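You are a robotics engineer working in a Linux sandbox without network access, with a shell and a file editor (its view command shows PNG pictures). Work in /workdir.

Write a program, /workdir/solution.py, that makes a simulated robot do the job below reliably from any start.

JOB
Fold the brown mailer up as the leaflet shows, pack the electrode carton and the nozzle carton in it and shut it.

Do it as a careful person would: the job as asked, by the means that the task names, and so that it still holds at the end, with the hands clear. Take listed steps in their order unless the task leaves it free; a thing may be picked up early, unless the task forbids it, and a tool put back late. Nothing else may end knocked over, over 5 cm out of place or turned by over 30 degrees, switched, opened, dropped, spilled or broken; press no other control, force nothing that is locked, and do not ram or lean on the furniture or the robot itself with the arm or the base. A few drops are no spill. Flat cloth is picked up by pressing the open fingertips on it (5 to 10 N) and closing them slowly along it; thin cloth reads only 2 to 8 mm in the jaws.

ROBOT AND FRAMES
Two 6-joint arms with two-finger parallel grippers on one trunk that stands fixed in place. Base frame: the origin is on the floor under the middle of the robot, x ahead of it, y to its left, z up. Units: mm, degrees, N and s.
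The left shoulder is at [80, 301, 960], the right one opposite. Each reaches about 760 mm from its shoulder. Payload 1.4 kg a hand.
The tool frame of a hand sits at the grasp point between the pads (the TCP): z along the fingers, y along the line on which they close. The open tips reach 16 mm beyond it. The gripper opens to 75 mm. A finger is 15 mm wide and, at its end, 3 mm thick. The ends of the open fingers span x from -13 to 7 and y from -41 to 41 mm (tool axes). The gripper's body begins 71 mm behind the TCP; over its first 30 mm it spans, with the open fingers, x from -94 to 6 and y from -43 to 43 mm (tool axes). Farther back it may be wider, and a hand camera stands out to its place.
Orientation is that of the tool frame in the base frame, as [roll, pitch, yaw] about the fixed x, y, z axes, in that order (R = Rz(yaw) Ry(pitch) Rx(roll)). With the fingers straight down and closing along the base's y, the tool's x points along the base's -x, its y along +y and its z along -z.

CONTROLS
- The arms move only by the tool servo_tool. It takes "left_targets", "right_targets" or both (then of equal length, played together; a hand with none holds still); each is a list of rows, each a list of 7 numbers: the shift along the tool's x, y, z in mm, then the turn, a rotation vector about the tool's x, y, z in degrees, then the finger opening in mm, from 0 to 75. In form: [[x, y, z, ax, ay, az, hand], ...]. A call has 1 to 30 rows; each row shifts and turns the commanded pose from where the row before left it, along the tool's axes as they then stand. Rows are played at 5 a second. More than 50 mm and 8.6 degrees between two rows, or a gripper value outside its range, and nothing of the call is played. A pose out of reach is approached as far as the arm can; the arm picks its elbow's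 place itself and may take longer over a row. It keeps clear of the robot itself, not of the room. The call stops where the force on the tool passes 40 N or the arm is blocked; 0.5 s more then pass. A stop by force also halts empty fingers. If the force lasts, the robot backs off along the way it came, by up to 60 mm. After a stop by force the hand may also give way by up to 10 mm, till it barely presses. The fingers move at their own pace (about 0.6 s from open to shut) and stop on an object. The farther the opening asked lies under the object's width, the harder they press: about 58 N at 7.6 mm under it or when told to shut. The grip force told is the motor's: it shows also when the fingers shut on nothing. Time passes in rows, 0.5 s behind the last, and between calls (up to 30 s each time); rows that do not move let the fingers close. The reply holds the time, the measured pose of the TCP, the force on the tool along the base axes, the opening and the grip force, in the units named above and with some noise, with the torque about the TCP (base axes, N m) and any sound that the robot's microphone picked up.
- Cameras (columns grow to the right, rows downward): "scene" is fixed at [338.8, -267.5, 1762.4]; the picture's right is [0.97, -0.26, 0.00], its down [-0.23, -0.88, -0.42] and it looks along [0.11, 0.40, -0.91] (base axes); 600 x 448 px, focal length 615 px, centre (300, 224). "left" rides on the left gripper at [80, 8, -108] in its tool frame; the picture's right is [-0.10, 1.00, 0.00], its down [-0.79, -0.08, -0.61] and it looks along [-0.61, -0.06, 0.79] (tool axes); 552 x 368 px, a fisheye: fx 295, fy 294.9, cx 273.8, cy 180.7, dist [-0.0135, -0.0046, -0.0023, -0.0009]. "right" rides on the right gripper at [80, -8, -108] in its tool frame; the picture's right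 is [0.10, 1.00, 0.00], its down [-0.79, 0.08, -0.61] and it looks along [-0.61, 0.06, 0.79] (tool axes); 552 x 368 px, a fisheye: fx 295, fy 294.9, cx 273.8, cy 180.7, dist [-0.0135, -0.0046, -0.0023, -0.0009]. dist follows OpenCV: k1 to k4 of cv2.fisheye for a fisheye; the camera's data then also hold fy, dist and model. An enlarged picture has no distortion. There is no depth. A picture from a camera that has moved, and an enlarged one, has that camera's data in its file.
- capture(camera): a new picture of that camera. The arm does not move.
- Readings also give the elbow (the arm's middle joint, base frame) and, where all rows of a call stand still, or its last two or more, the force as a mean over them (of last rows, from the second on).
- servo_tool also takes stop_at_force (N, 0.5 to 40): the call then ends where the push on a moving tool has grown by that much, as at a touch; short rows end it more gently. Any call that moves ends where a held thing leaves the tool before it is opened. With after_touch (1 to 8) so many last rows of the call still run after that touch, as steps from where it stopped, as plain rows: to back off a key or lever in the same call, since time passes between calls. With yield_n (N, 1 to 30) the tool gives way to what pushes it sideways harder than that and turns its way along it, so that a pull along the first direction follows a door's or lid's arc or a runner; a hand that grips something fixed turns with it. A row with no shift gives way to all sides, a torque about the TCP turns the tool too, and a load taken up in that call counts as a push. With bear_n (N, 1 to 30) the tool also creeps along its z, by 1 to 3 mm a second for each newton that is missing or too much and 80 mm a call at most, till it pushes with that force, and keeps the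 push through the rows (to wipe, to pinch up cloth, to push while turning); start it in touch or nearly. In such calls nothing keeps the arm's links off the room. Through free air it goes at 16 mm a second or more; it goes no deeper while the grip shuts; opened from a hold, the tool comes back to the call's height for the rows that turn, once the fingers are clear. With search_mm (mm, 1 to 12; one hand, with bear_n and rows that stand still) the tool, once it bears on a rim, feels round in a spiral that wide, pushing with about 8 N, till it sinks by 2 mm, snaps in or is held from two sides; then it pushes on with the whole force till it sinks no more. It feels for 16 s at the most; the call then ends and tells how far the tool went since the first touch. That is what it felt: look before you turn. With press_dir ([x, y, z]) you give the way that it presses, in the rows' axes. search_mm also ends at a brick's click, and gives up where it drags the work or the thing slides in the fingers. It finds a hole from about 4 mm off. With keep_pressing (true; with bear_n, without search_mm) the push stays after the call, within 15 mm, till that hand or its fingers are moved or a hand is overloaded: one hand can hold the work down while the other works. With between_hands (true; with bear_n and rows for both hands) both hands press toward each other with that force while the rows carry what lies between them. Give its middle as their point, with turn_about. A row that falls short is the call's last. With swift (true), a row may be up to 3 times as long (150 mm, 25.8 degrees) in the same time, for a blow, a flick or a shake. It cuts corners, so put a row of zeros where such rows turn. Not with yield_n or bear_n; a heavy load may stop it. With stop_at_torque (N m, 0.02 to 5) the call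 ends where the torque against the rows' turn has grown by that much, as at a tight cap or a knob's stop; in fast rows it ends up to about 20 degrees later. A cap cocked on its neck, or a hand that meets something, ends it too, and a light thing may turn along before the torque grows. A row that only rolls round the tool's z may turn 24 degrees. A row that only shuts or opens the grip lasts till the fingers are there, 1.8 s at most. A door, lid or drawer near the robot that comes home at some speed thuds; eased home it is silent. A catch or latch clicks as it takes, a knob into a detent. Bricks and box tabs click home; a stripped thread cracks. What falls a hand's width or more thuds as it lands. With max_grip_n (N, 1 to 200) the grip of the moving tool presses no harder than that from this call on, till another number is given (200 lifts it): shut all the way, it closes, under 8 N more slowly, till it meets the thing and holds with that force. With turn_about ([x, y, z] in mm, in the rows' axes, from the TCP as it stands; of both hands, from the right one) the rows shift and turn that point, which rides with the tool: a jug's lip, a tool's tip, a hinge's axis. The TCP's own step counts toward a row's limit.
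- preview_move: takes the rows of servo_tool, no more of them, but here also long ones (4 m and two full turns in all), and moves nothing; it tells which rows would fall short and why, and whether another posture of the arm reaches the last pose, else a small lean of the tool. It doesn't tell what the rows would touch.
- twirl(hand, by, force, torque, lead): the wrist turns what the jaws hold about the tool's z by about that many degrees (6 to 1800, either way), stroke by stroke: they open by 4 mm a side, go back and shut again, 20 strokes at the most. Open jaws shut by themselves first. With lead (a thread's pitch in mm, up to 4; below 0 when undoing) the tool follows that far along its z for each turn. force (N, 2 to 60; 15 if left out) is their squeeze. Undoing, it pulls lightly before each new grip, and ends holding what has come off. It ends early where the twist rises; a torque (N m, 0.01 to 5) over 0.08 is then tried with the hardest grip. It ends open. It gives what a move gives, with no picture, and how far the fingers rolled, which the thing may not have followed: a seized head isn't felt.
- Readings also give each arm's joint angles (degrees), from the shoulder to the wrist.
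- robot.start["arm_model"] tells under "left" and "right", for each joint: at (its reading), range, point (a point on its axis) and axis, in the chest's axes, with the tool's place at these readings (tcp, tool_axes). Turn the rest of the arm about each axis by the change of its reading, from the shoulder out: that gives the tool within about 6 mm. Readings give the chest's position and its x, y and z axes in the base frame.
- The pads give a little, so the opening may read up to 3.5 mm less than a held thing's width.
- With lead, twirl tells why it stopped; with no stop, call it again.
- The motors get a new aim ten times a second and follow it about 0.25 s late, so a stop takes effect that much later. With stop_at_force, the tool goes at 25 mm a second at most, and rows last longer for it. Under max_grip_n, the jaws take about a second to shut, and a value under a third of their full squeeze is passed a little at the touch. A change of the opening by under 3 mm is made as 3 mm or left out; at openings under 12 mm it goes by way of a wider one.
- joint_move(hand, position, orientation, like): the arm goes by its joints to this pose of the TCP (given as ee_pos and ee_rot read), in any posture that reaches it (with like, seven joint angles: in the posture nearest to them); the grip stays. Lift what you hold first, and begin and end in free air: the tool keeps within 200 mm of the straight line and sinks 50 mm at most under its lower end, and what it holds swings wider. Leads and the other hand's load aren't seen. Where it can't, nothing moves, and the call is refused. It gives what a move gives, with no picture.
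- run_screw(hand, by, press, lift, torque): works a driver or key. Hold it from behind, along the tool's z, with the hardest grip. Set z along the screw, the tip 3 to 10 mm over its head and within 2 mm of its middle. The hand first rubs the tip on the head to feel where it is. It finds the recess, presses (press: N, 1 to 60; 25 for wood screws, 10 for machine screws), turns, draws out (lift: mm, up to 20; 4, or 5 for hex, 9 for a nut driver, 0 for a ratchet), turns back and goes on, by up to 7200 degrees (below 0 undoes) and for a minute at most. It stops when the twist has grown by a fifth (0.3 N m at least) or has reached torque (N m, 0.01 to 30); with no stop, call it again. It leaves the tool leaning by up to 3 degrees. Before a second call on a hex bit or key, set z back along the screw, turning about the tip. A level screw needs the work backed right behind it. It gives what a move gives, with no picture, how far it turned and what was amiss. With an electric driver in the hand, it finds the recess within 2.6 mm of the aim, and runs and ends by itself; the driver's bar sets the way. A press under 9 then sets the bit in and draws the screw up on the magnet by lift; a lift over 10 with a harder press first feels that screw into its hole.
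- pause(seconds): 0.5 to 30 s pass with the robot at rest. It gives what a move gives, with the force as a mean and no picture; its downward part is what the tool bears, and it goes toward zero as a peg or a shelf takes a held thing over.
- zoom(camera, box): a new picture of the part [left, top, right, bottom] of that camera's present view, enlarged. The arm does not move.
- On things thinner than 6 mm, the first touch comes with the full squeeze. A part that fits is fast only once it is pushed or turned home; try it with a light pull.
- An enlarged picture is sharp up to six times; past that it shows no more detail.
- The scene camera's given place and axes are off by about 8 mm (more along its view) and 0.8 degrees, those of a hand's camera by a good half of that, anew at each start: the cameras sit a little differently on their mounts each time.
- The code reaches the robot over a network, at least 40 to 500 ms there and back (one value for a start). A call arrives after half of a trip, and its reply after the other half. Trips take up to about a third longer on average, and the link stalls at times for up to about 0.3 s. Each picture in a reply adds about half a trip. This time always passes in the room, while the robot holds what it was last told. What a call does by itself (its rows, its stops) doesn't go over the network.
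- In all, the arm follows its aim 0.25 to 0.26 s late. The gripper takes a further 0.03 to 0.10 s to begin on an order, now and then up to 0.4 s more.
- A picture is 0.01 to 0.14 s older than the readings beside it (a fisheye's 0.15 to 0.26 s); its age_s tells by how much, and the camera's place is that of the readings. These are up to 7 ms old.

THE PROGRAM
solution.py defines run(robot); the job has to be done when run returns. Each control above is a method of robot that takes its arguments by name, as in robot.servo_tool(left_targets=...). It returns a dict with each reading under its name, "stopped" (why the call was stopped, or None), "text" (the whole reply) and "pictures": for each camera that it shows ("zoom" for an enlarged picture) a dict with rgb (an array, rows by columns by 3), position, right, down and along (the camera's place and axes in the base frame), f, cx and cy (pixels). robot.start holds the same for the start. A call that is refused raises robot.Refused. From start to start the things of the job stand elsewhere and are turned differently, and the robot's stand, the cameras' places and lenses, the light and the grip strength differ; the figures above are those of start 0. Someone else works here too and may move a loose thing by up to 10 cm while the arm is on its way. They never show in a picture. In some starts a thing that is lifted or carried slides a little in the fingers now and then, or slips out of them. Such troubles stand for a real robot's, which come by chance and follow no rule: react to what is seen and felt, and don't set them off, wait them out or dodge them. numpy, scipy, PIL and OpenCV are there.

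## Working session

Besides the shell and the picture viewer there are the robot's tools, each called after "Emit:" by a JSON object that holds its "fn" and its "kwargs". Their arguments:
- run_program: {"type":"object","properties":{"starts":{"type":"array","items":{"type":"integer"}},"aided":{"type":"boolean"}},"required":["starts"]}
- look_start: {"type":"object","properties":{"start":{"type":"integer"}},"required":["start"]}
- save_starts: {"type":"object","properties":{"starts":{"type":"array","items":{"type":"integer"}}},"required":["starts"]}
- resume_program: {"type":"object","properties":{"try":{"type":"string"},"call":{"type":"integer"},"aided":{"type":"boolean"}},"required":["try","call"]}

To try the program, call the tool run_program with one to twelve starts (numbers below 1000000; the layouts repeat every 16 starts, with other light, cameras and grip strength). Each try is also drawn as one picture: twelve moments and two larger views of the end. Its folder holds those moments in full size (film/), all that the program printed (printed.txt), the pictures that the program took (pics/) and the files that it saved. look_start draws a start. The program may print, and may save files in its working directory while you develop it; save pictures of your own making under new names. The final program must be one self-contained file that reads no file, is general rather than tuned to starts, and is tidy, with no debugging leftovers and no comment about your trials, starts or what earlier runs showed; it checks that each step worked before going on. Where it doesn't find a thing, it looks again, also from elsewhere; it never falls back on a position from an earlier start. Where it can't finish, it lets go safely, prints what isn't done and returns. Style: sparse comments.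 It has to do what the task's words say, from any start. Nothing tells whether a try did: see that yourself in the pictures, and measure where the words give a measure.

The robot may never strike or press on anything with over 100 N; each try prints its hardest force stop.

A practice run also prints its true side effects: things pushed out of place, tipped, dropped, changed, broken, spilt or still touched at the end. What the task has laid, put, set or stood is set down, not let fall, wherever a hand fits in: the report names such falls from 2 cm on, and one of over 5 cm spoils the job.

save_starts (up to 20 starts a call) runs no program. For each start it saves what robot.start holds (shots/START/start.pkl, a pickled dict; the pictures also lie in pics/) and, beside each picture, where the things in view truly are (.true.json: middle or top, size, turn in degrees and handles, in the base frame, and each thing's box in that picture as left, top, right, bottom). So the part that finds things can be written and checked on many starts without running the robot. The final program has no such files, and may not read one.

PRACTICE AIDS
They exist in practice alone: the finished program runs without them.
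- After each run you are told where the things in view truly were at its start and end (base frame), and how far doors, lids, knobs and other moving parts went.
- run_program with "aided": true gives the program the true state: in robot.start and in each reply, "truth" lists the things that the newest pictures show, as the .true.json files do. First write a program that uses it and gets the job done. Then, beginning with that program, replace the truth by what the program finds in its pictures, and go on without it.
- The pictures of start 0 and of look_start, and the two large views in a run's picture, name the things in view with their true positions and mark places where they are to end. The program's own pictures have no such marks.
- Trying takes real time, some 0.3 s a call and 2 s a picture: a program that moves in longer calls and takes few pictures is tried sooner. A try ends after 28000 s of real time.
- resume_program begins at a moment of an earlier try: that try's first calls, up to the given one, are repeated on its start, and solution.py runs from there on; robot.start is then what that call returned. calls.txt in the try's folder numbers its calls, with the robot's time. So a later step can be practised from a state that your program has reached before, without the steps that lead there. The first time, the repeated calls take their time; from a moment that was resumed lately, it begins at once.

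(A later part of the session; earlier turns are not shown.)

Emit:
{"fn": "run_program", "kwargs": {"starts": [28,33,37,40,32,41], "aided": true}}

```text
start 28: the program ran to its end; ended at 855 s after 381 calls; force stops 0; side effects: none; picture: runs/076_start28/film.png
truly, at the start (base frame, mm): brown mailer middle [420.0, 16.0, 741.0], turned -111.0 degrees; electrode carton middle [537.0, 250.0, 748.0], turned -20.0 degrees; brown mailer inside top [424.0, 15.0, 743.0], turned -111.0 degrees; nozzle carton middle [530.0, -272.0, 748.0], turned 27.0 degrees; brown mailer left front ear middle [384.0, 145.0, 741.0], turned to -0.0 degrees (shut 90.0, open 0.0); brown mailer right inner wall middle [355.0, -155.0, 741.0], turned to -0.0 degrees (shut 90.0, open 0.0); brown mailer left inner wall middle [485.0, 187.0, 741.0], turned to -0.0 degrees (shut 90.0, open 0.0); brown mailer left wall top middle [474.0, 157.0, 741.0], turned to -0.0 degrees (shut 90.0, open 0.0); brown mailer right wall top middle [366.0, -125.0, 741.0], turned to -0.0 degrees (shut 90.0, open 0.0); brown mailer left outer wall middle [462.0, 126.0, 741.0], turned to -0.0 degrees (shut 90.0, open 0.0)
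truly, at the end (base frame, mm): brown mailer middle [408.0, -25.0, 741.0], turned -85.0 degrees; electrode carton middle [385.0, -32.0, 751.0], turned -81.0 degrees; brown mailer inside top [412.0, -25.0, 743.0], turned -85.0 degrees; nozzle carton middle [434.0, -20.0, 751.0], turned 93.0 degrees
truly, parts that move: brown mailer left front ear turns from 90 (shut) to 0 (open) degrees: -0 at the start, -71.5 to 152.2 on the way, 89.4 at the end; brown mailer right inner wall turns from 90 (shut) to 0 (open) degrees: -0 at the start, -0 to 109.8 on the way, 97 at the end; brown mailer left inner wall turns from 90 (shut) to 0 (open) degrees: -0 at the start, -1.1 to 111.1 on the way, 88.8 at the end; brown mailer left wall top turns from 90 (shut) to 0 (open) degrees: -0 at the start, -0 to 90.5 on the way, 90 at the end; brown mailer right wall top turns from 90 (shut) to 0 (open) degrees: -0 at the start, -0 to 99.2 on the way, 82.2 at the end; brown mailer left outer wall turns from 90 (shut) to 0 (open) degrees: -0 at the start, -0.2 to 90.3 on the way, 89.5 at the end; brown mailer front wall turns from 90 (shut) to 0 (open) degrees: 0 at the start, 0 to 159 on the way, 90.7 at the end; brown mailer right front ear turns from 90 (shut) to 0 (open) degrees: -0 at the start, -71.5 to 144.8 on the way, 89.4 at the end
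prepare:119/209s walls:178/359s ears:215/447s sides:274/596s fill:307/676s shut:381/855s

start 33: the program ran to its end; ended at 849 s after 391 calls; force stops 2, the hardest at 44 N; side effects: none; picture: runs/076_start33/film.png
truly, at the start (base frame, mm): brown mailer middle [435.0, -82.0, 741.0], turned -62.0 degrees; electrode carton middle [583.0, 248.0, 748.0], turned 35.0 degrees; brown mailer inside top [439.0, -80.0, 743.0], turned -62.0 degrees; nozzle carton middle [577.0, -315.0, 748.0], turned -31.0 degrees; brown mailer left inner wall middle [350.0, 80.0, 741.0], turned to -0.0 degrees (shut 90.0, open 0.0); brown mailer left wall top middle [365.0, 51.0, 741.0], turned to -0.0 degrees (shut 90.0, open 0.0); brown mailer left outer wall middle [380.0, 22.0, 741.0], turned to -0.0 degrees (shut 90.0, open 0.0); brown mailer left front ear middle [315.0, -24.0, 741.0], turned to -0.0 degrees (shut 90.0, open 0.0); brown mailer left back ear middle [456.0, 50.0, 741.0], turned to 0.0 degrees (shut 90.0, open 0.0); brown mailer left lid wing middle [532.0, 80.0, 741.0], turned to 0.0 degrees (shut 90.0, open 0.0); brown mailer front wall middle [364.0, -120.0, 741.0], turned to 0.0 degrees (shut 90.0, open 0.0); brown mailer back wall middle [507.0, -45.0, 741.0], turned to -0.0 degrees (shut 90.0, open 0.0); brown mailer lid middle [577.0, -8.0, 741.0], turned to -0.0 degrees (shut 90.0, open 0.0); brown mailer right front ear middle [415.0, -214.0, 741.0], turned to -0.0 degrees (shut 90.0, open 0.0); brown mailer tuck flap middle [644.0, 28.0, 741.0], turned to -0.0 degrees (shut 90.0, open 0.0); brown mailer right outer wall middle [490.0, -187.0, 741.0], turned to -0.0 degrees (shut 90.0, open 0.0)
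truly, at the end (base frame, mm): brown mailer middle [383.0, -40.0, 741.0], turned -93.0 degrees; electrode carton middle [364.0, -38.0, 751.0], turned -92.0 degrees; brown mailer inside top [387.0, -40.0, 743.0], turned -93.0 degrees; nozzle carton middle [413.0, -39.0, 751.0], turned 89.0 degrees; brown mailer right lid wing middle [415.0, -130.0, 852.0], turned to 57.7 degrees (shut 90.0, open 0.0); brown mailer right wall top middle [378.0, -125.0, 800.0], turned to 94.0 degrees (shut 90.0, open 0.0); brown mailer right front ear middle [349.0, -123.0, 770.0], turned to 89.4 degrees (shut 90.0, open 0.0)
truly, parts that move: brown mailer left inner wall turns from 90 (shut) to 0 (open) degrees: -0 at the start, -1.6 to 112.6 on the way, 66.2 at the end; brown mailer left wall top turns from 90 (shut) to 0 (open) degrees: -0 at the start, -0 to 71.4 on the way, 40.4 at the end; brown mailer left outer wall turns from 90 (shut) to 0 (open) degrees: -0 at the start, -0 to 90.4 on the way, 40.1 at the end; brown mailer left front ear turns from 90 (shut) to 0 (open) degrees: -0 at the start, -71.3 to 147.6 on the way, 84.1 at the end; brown mailer left back ear turns from 90 (shut) to 0 (open) degrees: 0 at the start, -72.3 to 152.7 on the way, 86.9 at the end; brown mailer left lid wing turns from 90 (shut) to 0 (open) degrees: 0 at the start, -18.8 to 15.1 on the way, -7.2 at the end; brown mailer front wall turns from 90 (shut) to 0 (open) degrees: 0 at the start, 0 to 158.9 on the way, 89.1 at the end; brown mailer back wall turns from 90 (shut) to 0 (open) degrees: -0 at the start, -0 to 159.2 on the way, 89.4 at the end
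prepare:107/185s walls:166/329s ears:203/411s sides:283/600s fill:317/676s shut:391/849s

start 37: the program ran to its end; ended at 806 s after 338 calls; force stops 0; side effects: sp box flap is still touched; picture: runs/076_start37/film.png
truly, at the start (base frame, mm): brown mailer middle [306.0, 29.0, 741.0], turned -108.0 degrees; electrode carton middle [262.0, 405.0, 748.0], turned -146.0 degrees; brown mailer inside top [309.0, 28.0, 743.0], turned -108.0 degrees; nozzle carton middle [319.0, -223.0, 748.0], turned -38.0 degrees; brown mailer left inner wall middle [361.0, 203.0, 741.0], turned to -0.0 degrees (shut 90.0, open 0.0); brown mailer left wall top middle [351.0, 173.0, 741.0], turned to -0.0 degrees (shut 90.0, open 0.0); brown mailer left outer wall middle [341.0, 141.0, 741.0], turned to -0.0 degrees (shut 90.0, open 0.0); brown mailer left front ear middle [262.0, 155.0, 741.0], turned to -0.0 degrees (shut 90.0, open 0.0); brown mailer right back ear middle [349.0, -97.0, 741.0], turned to 0.0 degrees (shut 90.0, open 0.0); brown mailer right outer wall middle [270.0, -84.0, 741.0], turned to -0.0 degrees (shut 90.0, open 0.0); brown mailer left back ear middle [414.0, 107.0, 741.0], turned to 0.0 degrees (shut 90.0, open 0.0); brown mailer right wall top middle [260.0, -115.0, 741.0], turned to -0.0 degrees (shut 90.0, open 0.0); brown mailer right inner wall middle [251.0, -145.0, 741.0], turned to -0.0 degrees (shut 90.0, open 0.0); brown mailer right lid wing middle [429.0, -113.0, 741.0], turned to 0.0 degrees (shut 90.0, open 0.0); brown mailer back wall middle [383.0, 4.0, 741.0], turned to -0.0 degrees (shut 90.0, open 0.0); brown mailer right front ear middle [197.0, -50.0, 741.0], turned to -0.0 degrees (shut 90.0, open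 0.0)
truly, at the end (base frame, mm): brown mailer middle [352.0, -51.0, 745.0], turned -135.0 degrees; electrode carton middle [429.0, 107.0, 748.0], turned 85.0 degrees; brown mailer inside top [355.0, -53.0, 747.0], turned -135.0 degrees; nozzle carton middle [359.0, -200.0, 748.0], turned 73.0 degrees; brown mailer tuck flap middle [354.0, -50.0, 914.0], turned to -17.6 degrees (shut 90.0, open 0.0); brown mailer lid middle [374.0, -71.0, 845.0], turned to 32.1 degrees (shut 90.0, open 0.0); brown mailer right lid wing middle [304.0, -140.0, 846.0], turned to 1.4 degrees (shut 90.0, open 0.0); brown mailer right wall top middle [295.0, -113.0, 805.0], turned to 94.8 degrees (shut 90.0, open 0.0); brown mailer right inner wall middle [296.0, -109.0, 776.0], turned to 84.4 degrees (shut 90.0, open 0.0); brown mailer right outer wall middle [291.0, -114.0, 776.0], turned to 89.6 degrees (shut 90.0, open 0.0); brown mailer front wall middle [318.0, -15.0, 778.0], turned to 89.5 degrees (shut 90.0, open 0.0); brown mailer left lid wing middle [444.0, -2.0, 844.0], turned to 0.5 degrees (shut 90.0, open 0.0); brown mailer back wall middle [390.0, -88.0, 772.0], turned to 90.6 degrees (shut 90.0, open 0.0); brown mailer left wall top middle [416.0, 7.0, 804.0], turned to 89.0 degrees (shut 90.0, open 0.0); brown mailer left inner wall middle [412.0, 5.0, 775.0], turned to 90.3 degrees (shut 90.0, open 0.0); brown mailer left front ear middle [394.0, 29.0, 775.0], turned to 89.4 degrees (shut 90.0, open 0.0)
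truly, parts that move: brown mailer left inner wall turns from 90 (shut) to 0 (open) degrees: -0 at the start, -0.1 to 111.1 on the way, 90.3 at the end; brown mailer left wall top turns from 90 (shut) to 0 (open) degrees: -0 at the start, -0.1 to 89.2 on the way, 89 at the end; brown mailer left outer wall turns from 90 (shut) to 0 (open) degrees: -0 at the start, -0.1 to 90.4 on the way, 89.5 at the end; brown mailer left front ear turns from 90 (shut) to 0 (open) degrees: -0 at the start, -71.5 to 149.8 on the way, 89.4 at the end; brown mailer right back ear turns from 90 (shut) to 0 (open) degrees: 0 at the start, -75.5 to 150.6 on the way, 89.4 at the end; brown mailer right outer wall turns from 90 (shut) to 0 (open) degrees: -0 at the start, -0.1 to 90.4 on the way, 89.6 at the end; brown mailer left back ear turns from 90 (shut) to 0 (open) degrees: 0 at the start, -75.5 to 152.4 on the way, 89.4 at the end; brown mailer right wall top turns from 90 (shut) to 0 (open) degrees: -0 at the start, -0 to 99.3 on the way, 94.8 at the end
prepare:131/252s walls:193/419s ears:230/516s sides:280/653s fill:315/739s rig.Trouble: the left hand cannot reach [493.  42. 881.]

start 40: the program ran to its end; ended at 790 s after 362 calls; force stops 0; side effects: none; picture: runs/076_start40/film.png
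truly, at the start (base frame, mm): brown mailer middle [318.0, 148.0, 741.0], turned 63.0 degrees; electrode carton middle [507.0, 399.0, 748.0], turned 170.0 degrees; brown mailer inside top [315.0, 150.0, 743.0], turned 63.0 degrees; nozzle carton middle [441.0, -290.0, 748.0], turned 6.0 degrees; brown mailer right lid wing middle [219.0, 308.0, 741.0], turned to 0.0 degrees (shut 90.0, open 0.0); brown mailer right back ear middle [296.0, 279.0, 741.0], turned to 0.0 degrees (shut 90.0, open 0.0); brown mailer right inner wall middle [401.0, 311.0, 741.0], turned to -0.0 degrees (shut 90.0, open 0.0); brown mailer right wall top middle [386.0, 282.0, 741.0], turned to -0.0 degrees (shut 90.0, open 0.0); brown mailer lid middle [175.0, 220.0, 741.0], turned to -0.0 degrees (shut 90.0, open 0.0); brown mailer right outer wall middle [372.0, 253.0, 741.0], turned to -0.0 degrees (shut 90.0, open 0.0); brown mailer back wall middle [246.0, 184.0, 741.0], turned to -0.0 degrees (shut 90.0, open 0.0)
truly, at the end (base frame, mm): brown mailer middle [409.0, -16.0, 741.0], turned -77.0 degrees; electrode carton middle [388.0, -19.0, 751.0], turned 105.0 degrees; brown mailer inside top [413.0, -15.0, 743.0], turned -77.0 degrees; nozzle carton middle [434.0, -5.0, 751.0], turned 101.0 degrees
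truly, parts that move: brown mailer right lid wing turns from 90 (shut) to 0 (open) degrees: 0 at the start, 0 to 155 on the way, 84.7 at the end; brown mailer right back ear turns from 90 (shut) to 0 (open) degrees: 0 at the start, -74.3 to 147.3 on the way, 89.4 at the end; brown mailer right inner wall turns from 90 (shut) to 0 (open) degrees: -0 at the start, -0.1 to 110.5 on the way, 85.4 at the end; brown mailer right wall top turns from 90 (shut) to 0 (open) degrees: -0 at the start, -0 to 99.6 on the way, 93.9 at the end; brown mailer lid turns from 90 (shut) to 0 (open) degrees: -0 at the start, -26.3 to 66.4 on the way, 31.3 at the end; brown mailer right outer wall turns from 90 (shut) to 0 (open) degrees: -0 at the start, -0 to 90.4 on the way, 89.5 at the end; brown mailer back wall turns from 90 (shut) to 0 (open) degrees: -0 at the start, -0.1 to 159.8 on the way, 89.8 at the end; brown mailer right front ear turns from 90 (shut) to 0 (open) degrees: -0 at the start, -70.4 to 147.4 on the way, 89.4 at the end
prepare:103/175s walls:162/319s ears:199/403s sides:256/543s fill:288/618s shut:362/790s

start 32: the program ran to its end; ended at 853 s after 403 calls; force stops 0; side effects: none; picture: runs/076_start32/film.png
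truly, at the start (base frame, mm): brown mailer middle [453.0, 150.0, 741.0], turned -125.0 degrees; electrode carton middle [400.0, 385.0, 748.0], turned -27.0 degrees; brown mailer inside top [456.0, 147.0, 743.0], turned -125.0 degrees; nozzle carton middle [399.0, -64.0, 748.0], turned 71.0 degrees; brown mailer front wall middle [387.0, 196.0, 741.0], turned to 0.0 degrees (shut 90.0, open 0.0); brown mailer left front ear middle [449.0, 283.0, 741.0], turned to -0.0 degrees (shut 90.0, open 0.0); brown mailer right front ear middle [326.0, 107.0, 741.0], turned to -0.0 degrees (shut 90.0, open 0.0); brown mailer left outer wall middle [520.0, 246.0, 741.0], turned to -0.0 degrees (shut 90.0, open 0.0); brown mailer right outer wall middle [385.0, 53.0, 741.0], turned to -0.0 degrees (shut 90.0, open 0.0); brown mailer left wall top middle [539.0, 273.0, 741.0], turned to -0.0 degrees (shut 90.0, open 0.0); brown mailer right wall top middle [366.0, 26.0, 741.0], turned to -0.0 degrees (shut 90.0, open 0.0); brown mailer left inner wall middle [557.0, 299.0, 741.0], turned to -0.0 degrees (shut 90.0, open 0.0); brown mailer right inner wall middle [348.0, 0.0, 741.0], turned to -0.0 degrees (shut 90.0, open 0.0); brown mailer back wall middle [519.0, 103.0, 741.0], turned to -0.0 degrees (shut 90.0, open 0.0); brown mailer left back ear middle [580.0, 192.0, 741.0], turned to 0.0 degrees (shut 90.0, open 0.0); brown mailer right back ear middle [457.0, 16.0, 741.0], turned to 0.0 degrees (shut 90.0, open 0.0)
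truly, at the end (base frame, mm): brown mailer middle [394.0, -6.0, 741.0], turned -92.0 degrees; electrode carton middle [373.0, -7.0, 751.0], turned -89.0 degrees; nozzle carton middle [422.0, -6.0, 751.0], turned 87.0 degrees
truly, parts that move: brown mailer front wall turns from 90 (shut) to 0 (open) degrees: 0 at the start, -0.1 to 158.4 on the way, 89.2 at the end; brown mailer left front ear turns from 90 (shut) to 0 (open) degrees: -0 at the start, -69.9 to 150 on the way, 89.5 at the end; brown mailer right front ear turns from 90 (shut) to 0 (open) degrees: -0 at the start, -69.9 to 148.9 on the way, 89.4 at the end; brown mailer left outer wall turns from 90 (shut) to 0 (open) degrees: -0 at the start, -0.6 to 90.4 on the way, 89.6 at the end; brown mailer right outer wall turns from 90 (shut) to 0 (open) degrees: -0 at the start, -0.1 to 90.4 on the way, 89.6 at the end; brown mailer left wall top turns from 90 (shut) to 0 (open) degrees: -0 at the start, -0 to 92.1 on the way, 79.8 at the end; brown mailer right wall top turns from 90 (shut) to 0 (open) degrees: -0 at the start, -0.8 to 99 on the way, 82.1 at the end; brown mailer left inner wall turns from 90 (shut) to 0 (open) degrees: -0 at the start, -0.1 to 108 on the way, 99.4 at the end
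prepare:143/237s walls:203/382s ears:241/468s sides:296/601s fill:329/679s shut:403/852s

start 41: the program ran to its end; ended at 841 s after 344 calls; force stops 0; side effects: none; picture: runs/076_start41/film.png
truly, at the start (base frame, mm): brown mailer middle [399.0, -125.0, 741.0], turned -9.0 degrees; electrode carton middle [424.0, 269.0, 748.0], turned 83.0 degrees; brown mailer inside top [400.0, -121.0, 743.0], turned -9.0 degrees; nozzle carton middle [288.0, -336.0, 748.0], turned -141.0 degrees; brown mailer left front ear middle [281.0, -187.0, 741.0], turned to -0.0 degrees (shut 90.0, open 0.0); brown mailer front wall middle [386.0, -204.0, 741.0], turned to 0.0 degrees (shut 90.0, open 0.0); brown mailer left outer wall middle [282.0, -106.0, 741.0], turned to -0.0 degrees (shut 90.0, open 0.0); brown mailer left wall top middle [250.0, -101.0, 741.0], turned to -0.0 degrees (shut 90.0, open 0.0); brown mailer left inner wall middle [218.0, -96.0, 741.0], turned to -0.0 degrees (shut 90.0, open 0.0); brown mailer right front ear middle [493.0, -220.0, 741.0], turned to -0.0 degrees (shut 90.0, open 0.0); brown mailer left back ear middle [305.0, -29.0, 741.0], turned to 0.0 degrees (shut 90.0, open 0.0); brown mailer back wall middle [412.0, -45.0, 741.0], turned to -0.0 degrees (shut 90.0, open 0.0); brown mailer right outer wall middle [516.0, -143.0, 741.0], turned to -0.0 degrees (shut 90.0, open 0.0); brown mailer right wall top middle [548.0, -148.0, 741.0], turned to -0.0 degrees (shut 90.0, open 0.0); brown mailer right back ear middle [518.0, -63.0, 741.0], turned to 0.0 degrees (shut 90.0, open 0.0); brown mailer right inner wall middle [580.0, -153.0, 741.0], turned to -0.0 degrees (shut 90.0, open 0.0)
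truly, at the end (base frame, mm): brown mailer middle [397.0, -4.0, 741.0], turned -89.0 degrees; electrode carton middle [377.0, -7.0, 751.0], turned -85.0 degrees; nozzle carton middle [425.0, -3.0, 751.0], turned -90.0 degrees
truly, parts that move: brown mailer left front ear turns from 90 (shut) to 0 (open) degrees: -0 at the start, -72.1 to 153.3 on the way, 89.4 at the end; brown mailer front wall turns from 90 (shut) to 0 (open) degrees: 0 at the start, 0 to 159.1 on the way, 89.3 at the end; brown mailer left outer wall turns from 90 (shut) to 0 (open) degrees: -0 at the start, -0 to 90.4 on the way, 89.5 at the end; brown mailer left wall top turns from 90 (shut) to 0 (open) degrees: -0 at the start, -0.1 to 94.9 on the way, 93.6 at the end; brown mailer left inner wall turns from 90 (shut) to 0 (open) degrees: -0 at the start, -1.6 to 110.8 on the way, 85.7 at the end; brown mailer right front ear turns from 90 (shut) to 0 (open) degrees: -0 at the start, -72.1 to 146.7 on the way, 89.4 at the end; brown mailer left back ear turns from 90 (shut) to 0 (open) degrees: 0 at the start, -74.8 to 150 on the way, 89.5 at the end; brown mailer back wall turns from 90 (shut) to 0 (open) degrees: -0 at the start, -0.1 to 160 on the way, 91.2 at the end
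prepare:83/173s walls:143/329s ears:180/422s sides:237/574s fill:270/656s shut:344/841s
```

```bash
cd /workdir; sed -n '/== walls/,$p' runs/076_start40/log.txt | cut -c1-190
```

```text
== walls 103
105 hold l [19 30  1] [ 1  3 14] g0.0/44 0,0/0/0 
106 hold l [18 30  0] [ 0  7 23] g0.0/44  
edge at 0.0
108 down r [  23 -119   -1] [-1 -1  7] g70.0/0  
109 edge r [  23 -106    0] [ -1 -11   4] g71.0/4  
110 up r [ 23 -93  36] [ 1 -9  3] g71.0/4  front=39.2
111 off r [  23 -120   23] [ 1  2 -1] g70.0/0  front=15.8
113 LOOK raise_edge sup 0.95/108 err -1.2,0.1/-0.2 front=16 t 199
edge at 15.5
116 hold r [ 13 -27   0] [ 1 -4 16] g0.0/44 1,0/0/0 
117 hold r [ 13 -27  -1] [ 1 -5 22] g0.0/44  
edge at 0.0
119 down l [ 18 269   0] [-1  0  4] g70.0/0  
120 edge l [ 17 259   0] [-2 11  4] g71.0/5  
121 up l [ 16 218 119] [-3  6  1] g70.3/1  tuck=5.8 lid=28.8 back=12.9
122 off l [ 17 267  62] [ 2 -2  0] g70.0/0  tuck=1.0 lid=8.7 back=-0.0
124 LOOK raise_edge sup 0.93/199 err -0.3,1.1/-0.1 tuck=1(+3) lid=9(-2) back=-0 t 223
edge at 24.0
126 in l [ 17 247   5] [ 1  2 -1] g0.0/44 0,-1/0/0 tuck=-0.2
127 lift l [ 17 197 107] [ 2  3 -4] g0.0/44  tuck=1.9 lid=28.2 back=17.3
128 half l [ 18 141  52] [ 1  2 -1] g0.0/44  lid=42.9 back=11.2
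129 arc l [ 16  53 104] [-1  3  2] g0.0/44  lid=46.8 back=67.6
130 deep l [ 18 103  22] [-2  1  2] g0.0/44  back=29.6 lid=23.8 tuck=0.9
131 top l [14 10 20] [ 3 13 27] g0.0/44  back=154.9 lid=-19.0 Rbe=-54.0 Lbe=-54.0
131 top r [ 12 -27  -1] [ 1 -5 20] g0.0/44  
133 off l [19 64 49] [ 0 -1 -1] g0.0/44  back=94.9 lid=-1.6 Rbe=-41.2 Lbe=-41.2
138 LOOK back_wall sup 0.92/256 err -0.5,-1.0/0.3 front=16 back=95 Rbe=-41 t 260
141 hold l [14 18  2] [ 0  2 23] g0.0/44 0,1/0/0 back=84.5
edge at 16.4
143 in r [ 17 -98   2] [ 0 -1 -1] g0.0/43  
144 top r [ 16 -10  20] [  2 -18  16] g0.0/44 0,4/0/0 front=150.1 Rfe=-37.9 Lfe=-37.9
144 top l [14 21  2] [-1  3 24] g0.0/44  
146 off r [ 17 -65  48] [-2  0  1] g0.0/44 0,5/0/0 front=93.1
151 LOOK front_wall sup 0.91/248 err -1.1,-1.6/-0.4 front=93 Rfe=-38 Lfe=-38 t 297
carry [-25.  -49.6  37. ] 41.371495346224435
154 pinch l [-24 -49  38] [0 0 0] g2.6/30 2,-3/0/0 front=98.7
155 carried l [12 58 41] [ 2 -3  0] g2.6/30 57,30/-93/2 front=97.1
157 set l [-24 -49  40] [0 0 1] g29.7/0 0,-2/0/0 front=93.2
162 LOOK walls sup 0.88/556 err 0.7,0.1/-0.2 t 319
== ears 162
164 hold l [-46 -12  -1] [-4 -3 28] g0.0/43 -1,0/0/0 
165 hold l [-44 -10   3] [-4 -4 27] g0.0/42  
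166 hold l [-42 -10   4] [-4 -4 19] g0.0/42  
169 top r [58 31 16] [ 1 -1  1] g0.0/44 0,0/0/0 Rbe=147.3 back=82.2
170 off r [107  19  13] [-1 -2  2] g0.0/44  Rbe=83.9
173 LOOK ears sup 0.80/250 err 1.6,0.2/-0.0 Rbe=84 front=93(-4) Rfe=-38(+3) t 342
176 top r [ 60 -32  13] [1 1 0] g0.0/44 -1,0/0/0 Rfe=147.4 front=83.7
177 off r [107 -22  13] [-1  3 -2] g0.0/44  Rfe=84.1
182 LOOK ears sup 0.81/398 err 1.4,0.2/-0.2 Rfe=84 Rbe=84 front=84 back=82 Lfe=-38 Lbe=-41 t 363
184 hold r [ 45 -14  -2] [ 4 -4 29] g0.0/44  
185 hold r [ 43 -12   2] [ 4 -5 25] g0.0/44  
188 top l [-58  33  16] [-1 -1  0] g0.0/41 -2,1/0/0 Lbe=148.3
189 off l [-107   21   14] [ 1 -1 -1] g0.0/42  Lbe=84.5
192 LOOK ears sup 0.85/285 err -0.0,1.6/-0.4 Lbe=84 front=84(-4) Lfe=-38(-2) t 388
195 top l [-59 -30  13] [-1  0  1] g0.0/42 0,-1/0/0 Lfe=148.3 front=85.2
196 off l [-106  -20   13] [ 0  3 -2] g0.0/42  Lfe=84.6
199 LOOK ears sup 0.85/331 err 0.6,0.4/-0.3 Rfe=84 Lfe=85 Rbe=84 front=85 Lbe=84 back=82 t 403
== sides 199
edge at 0.0
201 down l [-220  -26    1] [ 0 -1 13] g59.4/0 -1,0/0/0 
202 edge l [-208  -27    2] [-11  -1   4] g60.4/4  
203 up l [-179  -28   66] [-2  0  0] g59.7/1  Linner=12.8 Ltop=32.2 Louter=14.5
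204 off l [-219  -28   35] [ 0 -2  1] g59.4/0  Linner=0.7 Ltop=12.5 Louter=-0.0
206 LOOK raise_edge sup 0.86/353 err 0.1,0.5/-0.3 Linner=1(+5) Ltop=12(-7) Louter=-0 t 418
edge at 18.9
208 in l [-197   -8    2] [-1  1 -1] g0.0/44 0,0/0/0 Linner=1.8 Ltop=14.3 Louter=1.4
210 rolled l [-70  -5  33] [-2 -2  3] g38.3/1  Linner=45.8 Ltop=88.6 Louter=90.4 Lfe=89.9 Lbe=90.0
211 deep l [-77  -2  11] [ 0 -2  2] g28.4/1  Linner=70.4 Ltop=89.8 back=83.6
212 pinch l [-85  -2  12] [1 1 0] g8.6/35  Linner=107.3 Ltop=72.9
213 press l [-88  -4   8] [-2 -4 26] g8.6/35  Linner=106.0 Ltop=74.3
214 press l [-90  -8   3] [-1 -2 28] g8.6/34  Linner=104.3 Ltop=76.1
215 pinch l [-86  -1  11] [-2 -2 -2] g8.6/35  
216 press l [-87  -3   8] [-2 -3 26] g8.6/35 -1,0/0/0 Linner=102.3 Ltop=78.1
217 press l [-90  -7   3] [-1 -2 26] g8.6/35  Linner=101.1 Ltop=79.3
218 reopen l [-86  -3  11] [-1 -1  0] g15.8/0 -1,1/0/0 Linner=100.0
219 pinch l [-85  -3  11] [-2 -2  0] g8.6/30  front=87.4 back=87.3 heard=click
221 open l [-87  -4   7] [ 1  1 -1] g25.7/0  back=88.2
222 away l [-87 -30  72] [ 0 -1 -1] g25.7/0  front=88.4
228 LOOK sides sup 0.87/510 err 1.0,0.1/-0.3 Ltop=79(-2) t 474
230 hold l [-45  -9  -1] [-4 -3 28] g0.0/45 -1,0/0/0 
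231 hold l [-44  -7   3] [-5 -6 27] g0.0/44  
232 hold l [-43  -6   4] [-4 -4 19] g0.0/44  
edge at 0.0
234 down r [218 -26   1] [ 0 -2 12] g60.1/0  
235 edge r [207 -26   2] [10  1  7] g60.7/3  
236 up r [178 -28  67] [ 2  2 -1] g60.1/0  Rinner=12.7 Rtop=30.6 Router=15.2
237 off r [219 -30  36] [-2  2 -1] g60.1/0  Rinner=0.8 Rtop=11.7 Router=0.7
239 LOOK raise_edge sup 0.91/238 err 1.4,-0.5/-0.1 Rinner=1(+5) Rtop=12(-6) Router=1 t 499
edge at 17.8
241 in r [196  -9   3] [2 1 0] g0.0/39  Rtop=13.0 Router=2.2
243 rolled r [69 -8 33] [1 0 5] g38.3/1 -1,1/0/0 Rinner=33.4 Rtop=99.6 Router=90.4 Rfe=90.0 Rbe=90.0
244 deep r [76 -4 12] [0 0 5] g28.7/2  Rinner=59.3
245 pinch r [78 -4 13] [0 0 2] g24.1/11  Rinner=72.1 Router=89.0 Rtop=91.1
246 pinch r [84 -4 13] [ 1 -1  3] g8.9/22  Router=90.0 Rinner=110.5 Rtop=69.5
247 press r [86 -7  8] [ 0 -3 26] g8.9/22  Rinner=98.7 Rtop=81.7 heard=click
249 open r [87 -6  8] [ 1 -1  1] g25.7/0  Rinner=97.1 back=89.2
250 away r [ 87 -36  73] [-2  1 -2] g25.7/0  
256 LOOK sides sup 0.88/473 err -0.2,0.5/-0.2 Rtop=82(-3) t 543
== fill 256
259 SPOT electrode left True -1.0,-2.7/-1
260 at l [-392   62    7] [1 0 1] g63.4/0 0,-1/0/0 
261 grip l [-392   62    7] [0 0 1] g37.6/21  
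262 over l [ 0  1 86] [ 1  2 -1] g37.6/22 0,0/0/0 
263 in l [ 0  1 33] [-1 -1  0] g37.6/22  
264 put l [-2  0 13] [-2 -2  6] g37.6/22  
265 open l [-1  2 12] [1 1 0] g42.6/0 0,-1/0/0 
266 up l [-5 -2 41] [ 1  1 -1] g0.0/39  
267 nudged l [-1 30 15] [ 2  3 -1] g39.3/0 1,3/-1/0 
272 LOOK fill sup 0.88/479 err 0.9,-0.7/-0.2 t 583
275 SPOT nozzle right True -3.7,-4.0/2
276 at r [389   9   9] [1 0 1] g64.0/0 -1,1/0/0 
277 grip r [387   9   8] [0 0 0] g35.6/23  
278 over r [ 0  4 87] [ 3 -4 -1] g35.6/22  
280 in r [ 0 24 44] [ 1 -2 -1] g35.6/23  
281 put r [ 0 24 24] [0 0 1] g35.6/22  
282 open r [-1 25 24] [0 0 0] g40.6/0 -1,0/0/0 
283 up r [ 4 17 51] [-2  2 -1] g0.0/37  
288 LOOK fill sup 0.88/493 err 1.1,0.1/-0.2 t 618
CARTON electrode [ -0.4 -20.4  11. ] 4 0
CARTON nozzle [-5.2 25.6 11. ] -1 0
== shut 288
292 pinch l [-34  56 177] [ 0 -1  1] g2.0/58  tuck=2.8
293 hold l [-33  32 173] [-1  0 14] g2.0/58  lid=9.2
295 60 r [ 99  15 112] [ 2  4 -1] g0.0/44  Rwing=58.4 tuck=1.8 lid=10.2 front=89.4
296 top r [ 52  23 118] [ 1 -1  1] g0.0/44 -1,0/0/1 Rwing=155.0 tuck=0.5 lid=12.1
296 top l [-32  29 172] [-5 -1 14] g2.0/58  
297 off r [101  13 114] [-1 -3  1] g0.0/44  Rwing=83.7
300 open l [-33  45 178] [0 0 0] g34.0/0 0,1/0/0 lid=3.7
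306 LOOK shut sup 0.90/550 err 1.5,-0.1/-0.3 Rwing=84(-4) lid=4 tuck=1 t 661
310 pinch r [ 33  45 175] [0 0 1] g2.0/57 -1,0/0/0 
311 hold r [ 33  30 171] [ 1 -1 14] g2.0/58  lid=10.8
313 60 l [-100   19  114] [-2  4 -1] g0.0/44 -2,0/1/0 Lwing=54.5 tuck=-2.2 lid=12.5
314 top l [-52  24 118] [-1 -1 -1] g0.0/44 -2,1/0/1 Lwing=160.4 lid=13.8
314 top r [ 32  26 170] [ 2  0 15] g2.0/58  
315 off l [-101   15  114] [ 0 -1  1] g0.0/43 -2,1/0/0 Lwing=87.2
322 wall l [-42 -52  42] [-5  0 11] g2.6/58  tuck=-0.7 lid=-0.4
323 bend r [ 33  63 173] [-1  1  5] g2.0/58  tuck=28.7 lid=-7.3
324 bend r [ 33  72 167] [1 1 2] g2.0/57  tuck=59.8 lid=-15.3 back=88.2
325 bend r [ 33  80 159] [ 1 -1  4] g2.0/58  tuck=84.3 lid=-21.3
326 bend r [ 33  85 153] [ 1 -1  4] g2.0/57  tuck=101.0 lid=-24.7
327 back r [ 32  49 170] [1 0 1] g2.0/57  tuck=60.4 lid=-4.0
332 open r [ 33  27 168] [-1  2 -1] g34.0/0 -2,0/0/0 tuck=50.8 lid=3.9 back=89.8
337 LOOK shut sup 0.92/568 err 1.0,-0.0/-0.1 tuck=51(-4) lid=4(+3) Lwing=87 Ltop=79(-5) t 733
342 half r [ -4 -16 125] [1 2 6] g60.1/0 -1,0/0/0 tuck=89.4 back=91.3 lid=28.3 Rtop=89.6
342 half l [-1 59 44] [ 0  2 -1] g0.0/39  
343 curl r [ -6 -11 114] [0 3 6] g53.8/1 -2,-2/0/0 tuck=107.9 lid=29.8 Rtop=95.0
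344 curl r [ -4 -12 111] [-2  3  4] g48.5/1 -1,-5/-1/0 tuck=118.4
INTERRUPTED stopped in row 3 (right hand): the held thing left the tool; the commanded pose is now the measured one []
345 curl r [ -1 -13 107] [ 0 -1  2] g45.5/1 1,-7/-1/0 tuck=121.8 lid=34.1 Rwing=86.1
346 curl r [  1 -12 106] [-3  1  2] g39.3/1 1,-8/-1/0 tuck=129.4 lid=35.3
347 enter r [  2 -14  97] [-2  2  3] g37.6/1 2,-9/-1/0 tuck=134.9 lid=41.1 Rwing=87.6 Rinner=84.8
{'right': array([-12. ,  -5.9, -10.5]), 'left': array([10.7,  1.6, -0.8])}
348 enter r [  1 -18  89] [ 1 -2  5] g38.0/1  lid=48.2
{'right': array([-12.,  -5., -12.]), 'left': array([11.1,  2. , -1. ])}
349 enter r [  0 -21  84] [0 0 4] g38.0/2  lid=53.8
{'right': array([-12. ,  -4.5, -12. ]), 'left': array([11.7,  2. , -0.8])}
350 enter r [  0 -21  81] [-1  1  4] g38.0/2  tuck=136.1 lid=55.5
{'right': array([-12. ,  -4.3, -12. ]), 'left': array([12. ,  2. , -0.7])}
351 free r [ -1 -40  72] [ 3  0 10] g74.9/0 2,-10/-1/0 tuck=89.0 lid=56.6 Lwing=88.2
352 down r [ -3 -36  68] [ 6 -4 16] g74.9/0 0,-9/-2/0 tuck=92.4 back=90.3 lid=58.4
353 down r [ -3 -39  58] [ 6 -5 21] g75.2/0  tuck=96.0 lid=65.5 front=91.3
354 down r [ -2 -42  55] [ 5 -6 24] g75.2/1  lid=66.4 back=91.3
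355 off r [ -2 -42  55] [ 6 -6 25] g75.2/0  
356 off r [ -2 -52 110] [ 0  2 -1] g74.9/0 0,-19/-3/0 tuck=77.3 lid=39.1
361 LOOK shut sup 0.54/249 err -0.1,-0.6/-0.4 tuck=77(+13) Rwing=85(-5) Rtop=94(-14) Rinner=85(+14) lid=31(+41) back=90(-6) t 786
```

View /workdir/runs/076_start40/film.png

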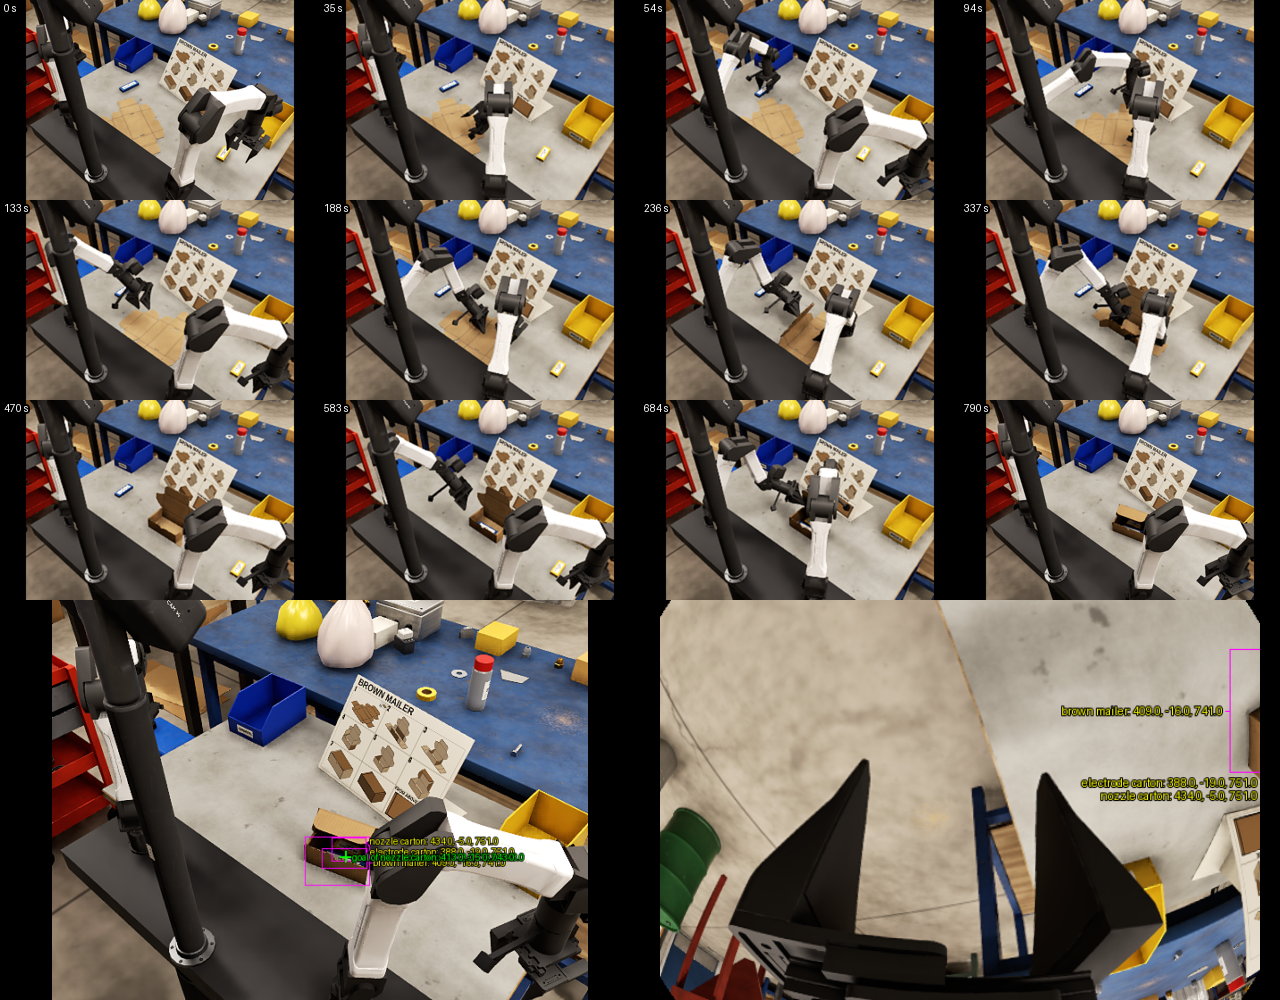

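```bash
cd /workdir; for s in 28 32 41; do echo "#### $s"; sed -n '/== shut/,$p' runs/076_start$s/log.txt | grep -v "^{\|bend r\|pinch\|hold" | cut -c1-150; done
```

```text
#### 28
== shut 307
314 60 r [101  16 115] [ 3  5 -1] g0.0/44 1,1/0/0 Rwing=54.8 tuck=-0.2 lid=11.5
315 top r [ 54  22 119] [ 1 -1 -1] g0.0/44  Rwing=156.9
315 top l [-33  25 171] [-5 -2 14] g1.9/57  
316 off r [103  13 114] [-1 -4  2] g0.0/44 1,1/-1/0 Rwing=85.4
319 open l [-33  42 175] [0 0 0] g34.0/0  lid=2.2
325 LOOK shut sup 0.91/705 err 0.3,-0.4/0.7 Rwing=85(-4) lid=2 tuck=0 Ltop=84(-5) t 722
332 60 l [-99  11 112] [-1  2  1] g0.0/44 0,0/0/0 Lwing=62.2
333 top l [-53  20 118] [-1 -1  1] g0.0/44 -1,0/0/0 Lwing=154.8
333 top r [ 34  26 174] [ 5 -2 14] g1.9/57  
334 off l [-101    9  113] [ 0 -3  2] g0.0/43  Lwing=83.9
341 wall l [-43 -55  41] [-1  2 10] g2.5/58 -1,-1/0/0 lid=-1.0
346 back r [ 37  46 172] [-3  1  0] g1.9/58  tuck=61.6 lid=-4.0 back=88.6
351 open r [ 36  25 169] [-1  1  0] g34.0/0  tuck=51.4 lid=1.1 back=90.1 front=89.7
356 LOOK shut sup 0.91/736 err -0.4,0.1/0.2 tuck=51(-4) lid=1(+3) Lwing=84 t 796
361 half r [ -5 -14 125] [2 1 7] g59.1/0 0,0/-1/0 tuck=92.5 back=91.3 lid=27.0
361 half l [ 0 59 43] [ 0  5 -2] g0.0/44  
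362 curl r [ -7 -10 115] [0 2 7] g53.7/1 0,-2/0/0 tuck=109.1 lid=28.3 Linner=90.4 Ltop=88.9
363 curl r [ -5 -10 112] [-1  2  4] g48.3/1 1,-6/0/0 tuck=119.5
364 curl r [ -3  -6 109] [-3  2  4] g43.0/1 1,-7/-1/0 tuck=128.9
365 curl r [ -1  -5 107] [-3  1  3] g40.4/1 2,-7/-1/0 tuck=134.3
366 enter r [ -2  -4 103] [-3  2  4] g37.8/3 2,-8/-1/0 tuck=137.9
367 enter r [ 0 -8 98] [-2  2  4] g38.2/5 4,-10/-2/0 lid=30.7 Lwing=85.6 Linner=88.8 Ltop=90.5
368 enter r [  1 -13  93] [1 0 6] g37.9/4 5,-12/-2/0 lid=36.5 Rwing=87.1 Lwing=86.9
369 enter r [  0 -13  91] [1 0 6] g37.9/3  lid=37.9
370 free r [  2 -38  75] [1 2 9] g75.0/0 5,-13/-3/0 tuck=81.9 lid=49.7 Rwing=88.0 Lwing=88.0
371 down r [ -1 -35  70] [ 4 -1 15] g75.1/0 3,-13/-3/0 tuck=86.9
372 down r [ -3 -33  63] [ 6 -3 21] g75.1/0  lid=51.0 tuck=93.5 front=91.0
373 down r [ -1 -35  59] [ 3 -1 21] g75.1/0  
374 off r [ -1 -35  59] [ 5 -2 21] g75.1/0  
375 off r [  0 -43 116] [-1  1 -2] g75.0/0 5,-23/-4/0 tuck=80.9 lid=28.6 Rwing=85.5 Lwing=84.5
380 LOOK shut sup 0.66/421 err -3.4,2.9/0.5 Rwing=66(+15) Router=90(-6) lid=18(+67) front=91(-6) Ltop=90(-7) t 851
#### 32
== shut 329
336 60 r [ 96  15 113] [ 2  3 -1] g0.0/44 -1,3/0/0 Rwing=60.5 tuck=-2.9 lid=14.9
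337 top r [ 49  21 120] [ 1 -1  1] g0.0/44 0,3/0/2 Rwing=158.2 lid=17.6
337 top l [-32  25 169] [-3  0 15] g1.9/57  
338 off r [ 97  12 115] [-1 -3  0] g0.0/44 0,3/0/1 Rwing=86.0
341 open l [-32  42 173] [0 2 0] g33.9/0 1,3/0/0 tuck=-0.4 lid=3.4
347 LOOK shut sup 0.89/680 err 0.7,-1.1/-0.4 Rwing=86(-4) tuck=-0 lid=3 t 723
354 60 l [-98  18 112] [-2  4 -1] g0.0/44 -1,1/1/0 Lwing=60.5 tuck=-0.2 lid=10.8
355 top l [-51  25 116] [-1 -2  1] g0.0/44 -1,2/1/0 Lwing=160.1 lid=12.2
355 top r [ 29  29 173] [ 5 -1 15] g1.9/57  
356 off l [-100   16  112] [ 0 -1  0] g0.0/44 -2,2/1/0 Lwing=87.0
363 wall l [-41 -52  41] [-1 -1 14] g2.6/58 -2,1/0/0 lid=-1.4
368 back r [ 28  51 171] [1 0 0] g1.9/58  tuck=60.9 lid=-4.8 back=88.6
373 open r [ 29  28 169] [0 0 1] g33.9/0 -2,1/0/0 tuck=50.5 lid=3.7 back=89.7
378 LOOK shut sup 0.82/703 err 0.8,-0.5/-0.4 tuck=50(-4) lid=4(+7) back=90(-4) Lwing=87 Ltop=80(-4) t 796
383 half r [ -3 -25 121] [0 0 3] g58.9/0 -1,1/0/0 back=91.3 tuck=61.2 lid=46.3 Rwing=87.9 Lwing=87.9
383 half l [ 0 59 42] [-1  3 -1] g0.0/38  
384 curl r [ -1 -23 110] [ 1 -3  4] g55.8/0  tuck=75.3 lid=48.3
385 curl r [ -1 -21 106] [-2  0  3] g49.3/1  tuck=89.1 lid=49.6
386 curl r [  0 -18 103] [-3 -2  2] g43.8/1  tuck=103.2 lid=51.3
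387 curl r [ -1 -14 103] [-1 -3  4] g40.2/1  tuck=116.0
388 enter r [  0 -16  95] [-1 -1  2] g37.4/1  tuck=122.3 lid=53.4
389 enter r [ -1 -19  89] [-2  0  2] g37.4/1  lid=58.0
390 enter r [ -1 -23  85] [-1 -1  2] g37.4/1  tuck=121.2 lid=61.3
391 enter r [ -1 -24  81] [0 1 3] g39.8/2 0,0/0/0 tuck=119.9 lid=62.3
392 free r [  2 -54  63] [-1  1  3] g75.0/0 0,-3/0/0 tuck=99.1 lid=78.8
393 down r [  3 -57  56] [ 2 -1  4] g75.0/0 0,-4/0/0 tuck=92.6 lid=86.9 Rwing=88.9 Lwing=88.9
394 down r [  3 -57  50] [ 5 -5 16] g75.0/0 0,-3/0/0 tuck=88.0 lid=91.5
395 down r [  4 -57  49] [ 6 -7 24] g74.9/0  
396 off r [  4 -57  49] [ 7 -7 23] g74.9/0  
397 off r [  3 -67 104] [-2  2 -1] g75.0/0  
402 LOOK shut sup 0.78/475 err 0.2,-0.5/-0.4 Rfe=89(-5) lid=92(-25) t 849
#### 41
== shut 270
277 60 r [ 98  18 113] [ 3  3 -1] g0.0/40  Rwing=52.8 tuck=-2.1 lid=13.7
278 top r [ 51  22 117] [ 1 -3  0] g0.0/39 1,1/0/1 Rwing=159.3 lid=15.7
278 top l [-31  24 171] [-3 -1 12] g2.1/51  
279 off r [ 98  13 113] [ 0 -1  1] g0.0/40 1,1/0/0 Rwing=87.3 lid=13.5
282 open l [-32  43 177] [1 0 0] g34.0/0  tuck=-0.4 lid=3.8
288 LOOK shut sup 0.87/690 err -0.3,-1.4/0.4 Rwing=87 tuck=-0 lid=4 t 702
295 60 l [-97  17 114] [-1  4 -3] g0.0/39 0,2/0/0 Lwing=63.0 tuck=0.9 lid=10.5
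296 top l [-50  23 120] [-2 -3  1] g0.0/39 -1,2/-1/3 Lwing=154.7 tuck=-0.8 lid=15.6
296 top r [ 31  30 172] [ 4  0 15] g2.1/51  
297 off l [-100   13  114] [ 0 -3  1] g0.0/39  Lwing=84.2
304 wall l [-41 -53  44] [-4 -2 13] g2.5/51 -1,2/-1/0 tuck=1.2 front=90.0 lid=-1.8
309 back r [ 30  52 169] [4 0 0] g2.1/51  tuck=63.5 lid=-6.6 back=88.6
314 open r [ 31  29 169] [0 0 0] g34.0/0 -1,0/0/0 tuck=52.3 lid=4.1 back=89.6
319 LOOK shut sup 0.80/706 err -0.8,-1.1/0.6 tuck=52(-5) lid=4(+6) Lwing=84 t 780
324 half r [ -3 -15 124] [1 1 8] g58.9/0 1,1/-1/0 tuck=92.5 back=91.3 lid=28.0 Linner=91.2 Ltop=88.1 Lwing=83.2
324 half l [ 0 59 44] [ 1  2 -1] g0.0/35  
325 curl r [ -5 -11 114] [1 2 8] g53.8/1 0,0/0/0 tuck=107.9 lid=29.9 Linner=85.5 Ltop=94.9
326 curl r [ -2 -16 107] [-2  2  2] g48.6/1 2,-1/-1/0 lid=40.4 Lwing=87.4 Ltop=93.8
327 curl r [  1 -16 106] [-1 -1  1] g42.8/1 3,-3/-1/0 tuck=115.5 lid=41.9
328 curl r [  1 -14 105] [ 0 -2  2] g38.6/1  tuck=123.2
329 enter r [  1 -17  96] [ 1 -3  3] g37.8/2 3,-2/-1/0 tuck=125.5 lid=48.2
330 enter r [  1 -20  89] [ 0 -2  4] g38.0/3  lid=54.4
331 enter r [  0 -23  82] [ 1 -2  5] g38.0/3  lid=59.5 Rwing=88.2
332 enter r [  0 -23  81] [-1 -1  4] g38.0/2  lid=61.2
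333 free r [  1 -52  62] [0 1 3] g75.0/0 5,-7/-1/0 tuck=100.0 lid=77.6 Lwing=88.7
334 down r [  2 -54  55] [1 0 3] g75.0/0 5,-8/-1/0 tuck=93.1 lid=86.4
335 down r [  2 -55  49] [ 2 -3 13] g75.0/0  tuck=88.1 lid=91.5
336 down r [  3 -56  48] [ 4 -4 17] g75.0/0  
337 off r [  3 -56  48] [ 4 -3 17] g75.0/0  
338 off r [  3 -65 101] [0 1 0] g75.0/0  
343 LOOK shut sup 0.78/569 err -1.7,-0.8/0.4 Rtop=81(-5) tuck=88(-5) lid=92(+4) Ltop=94(-11) t 837
```

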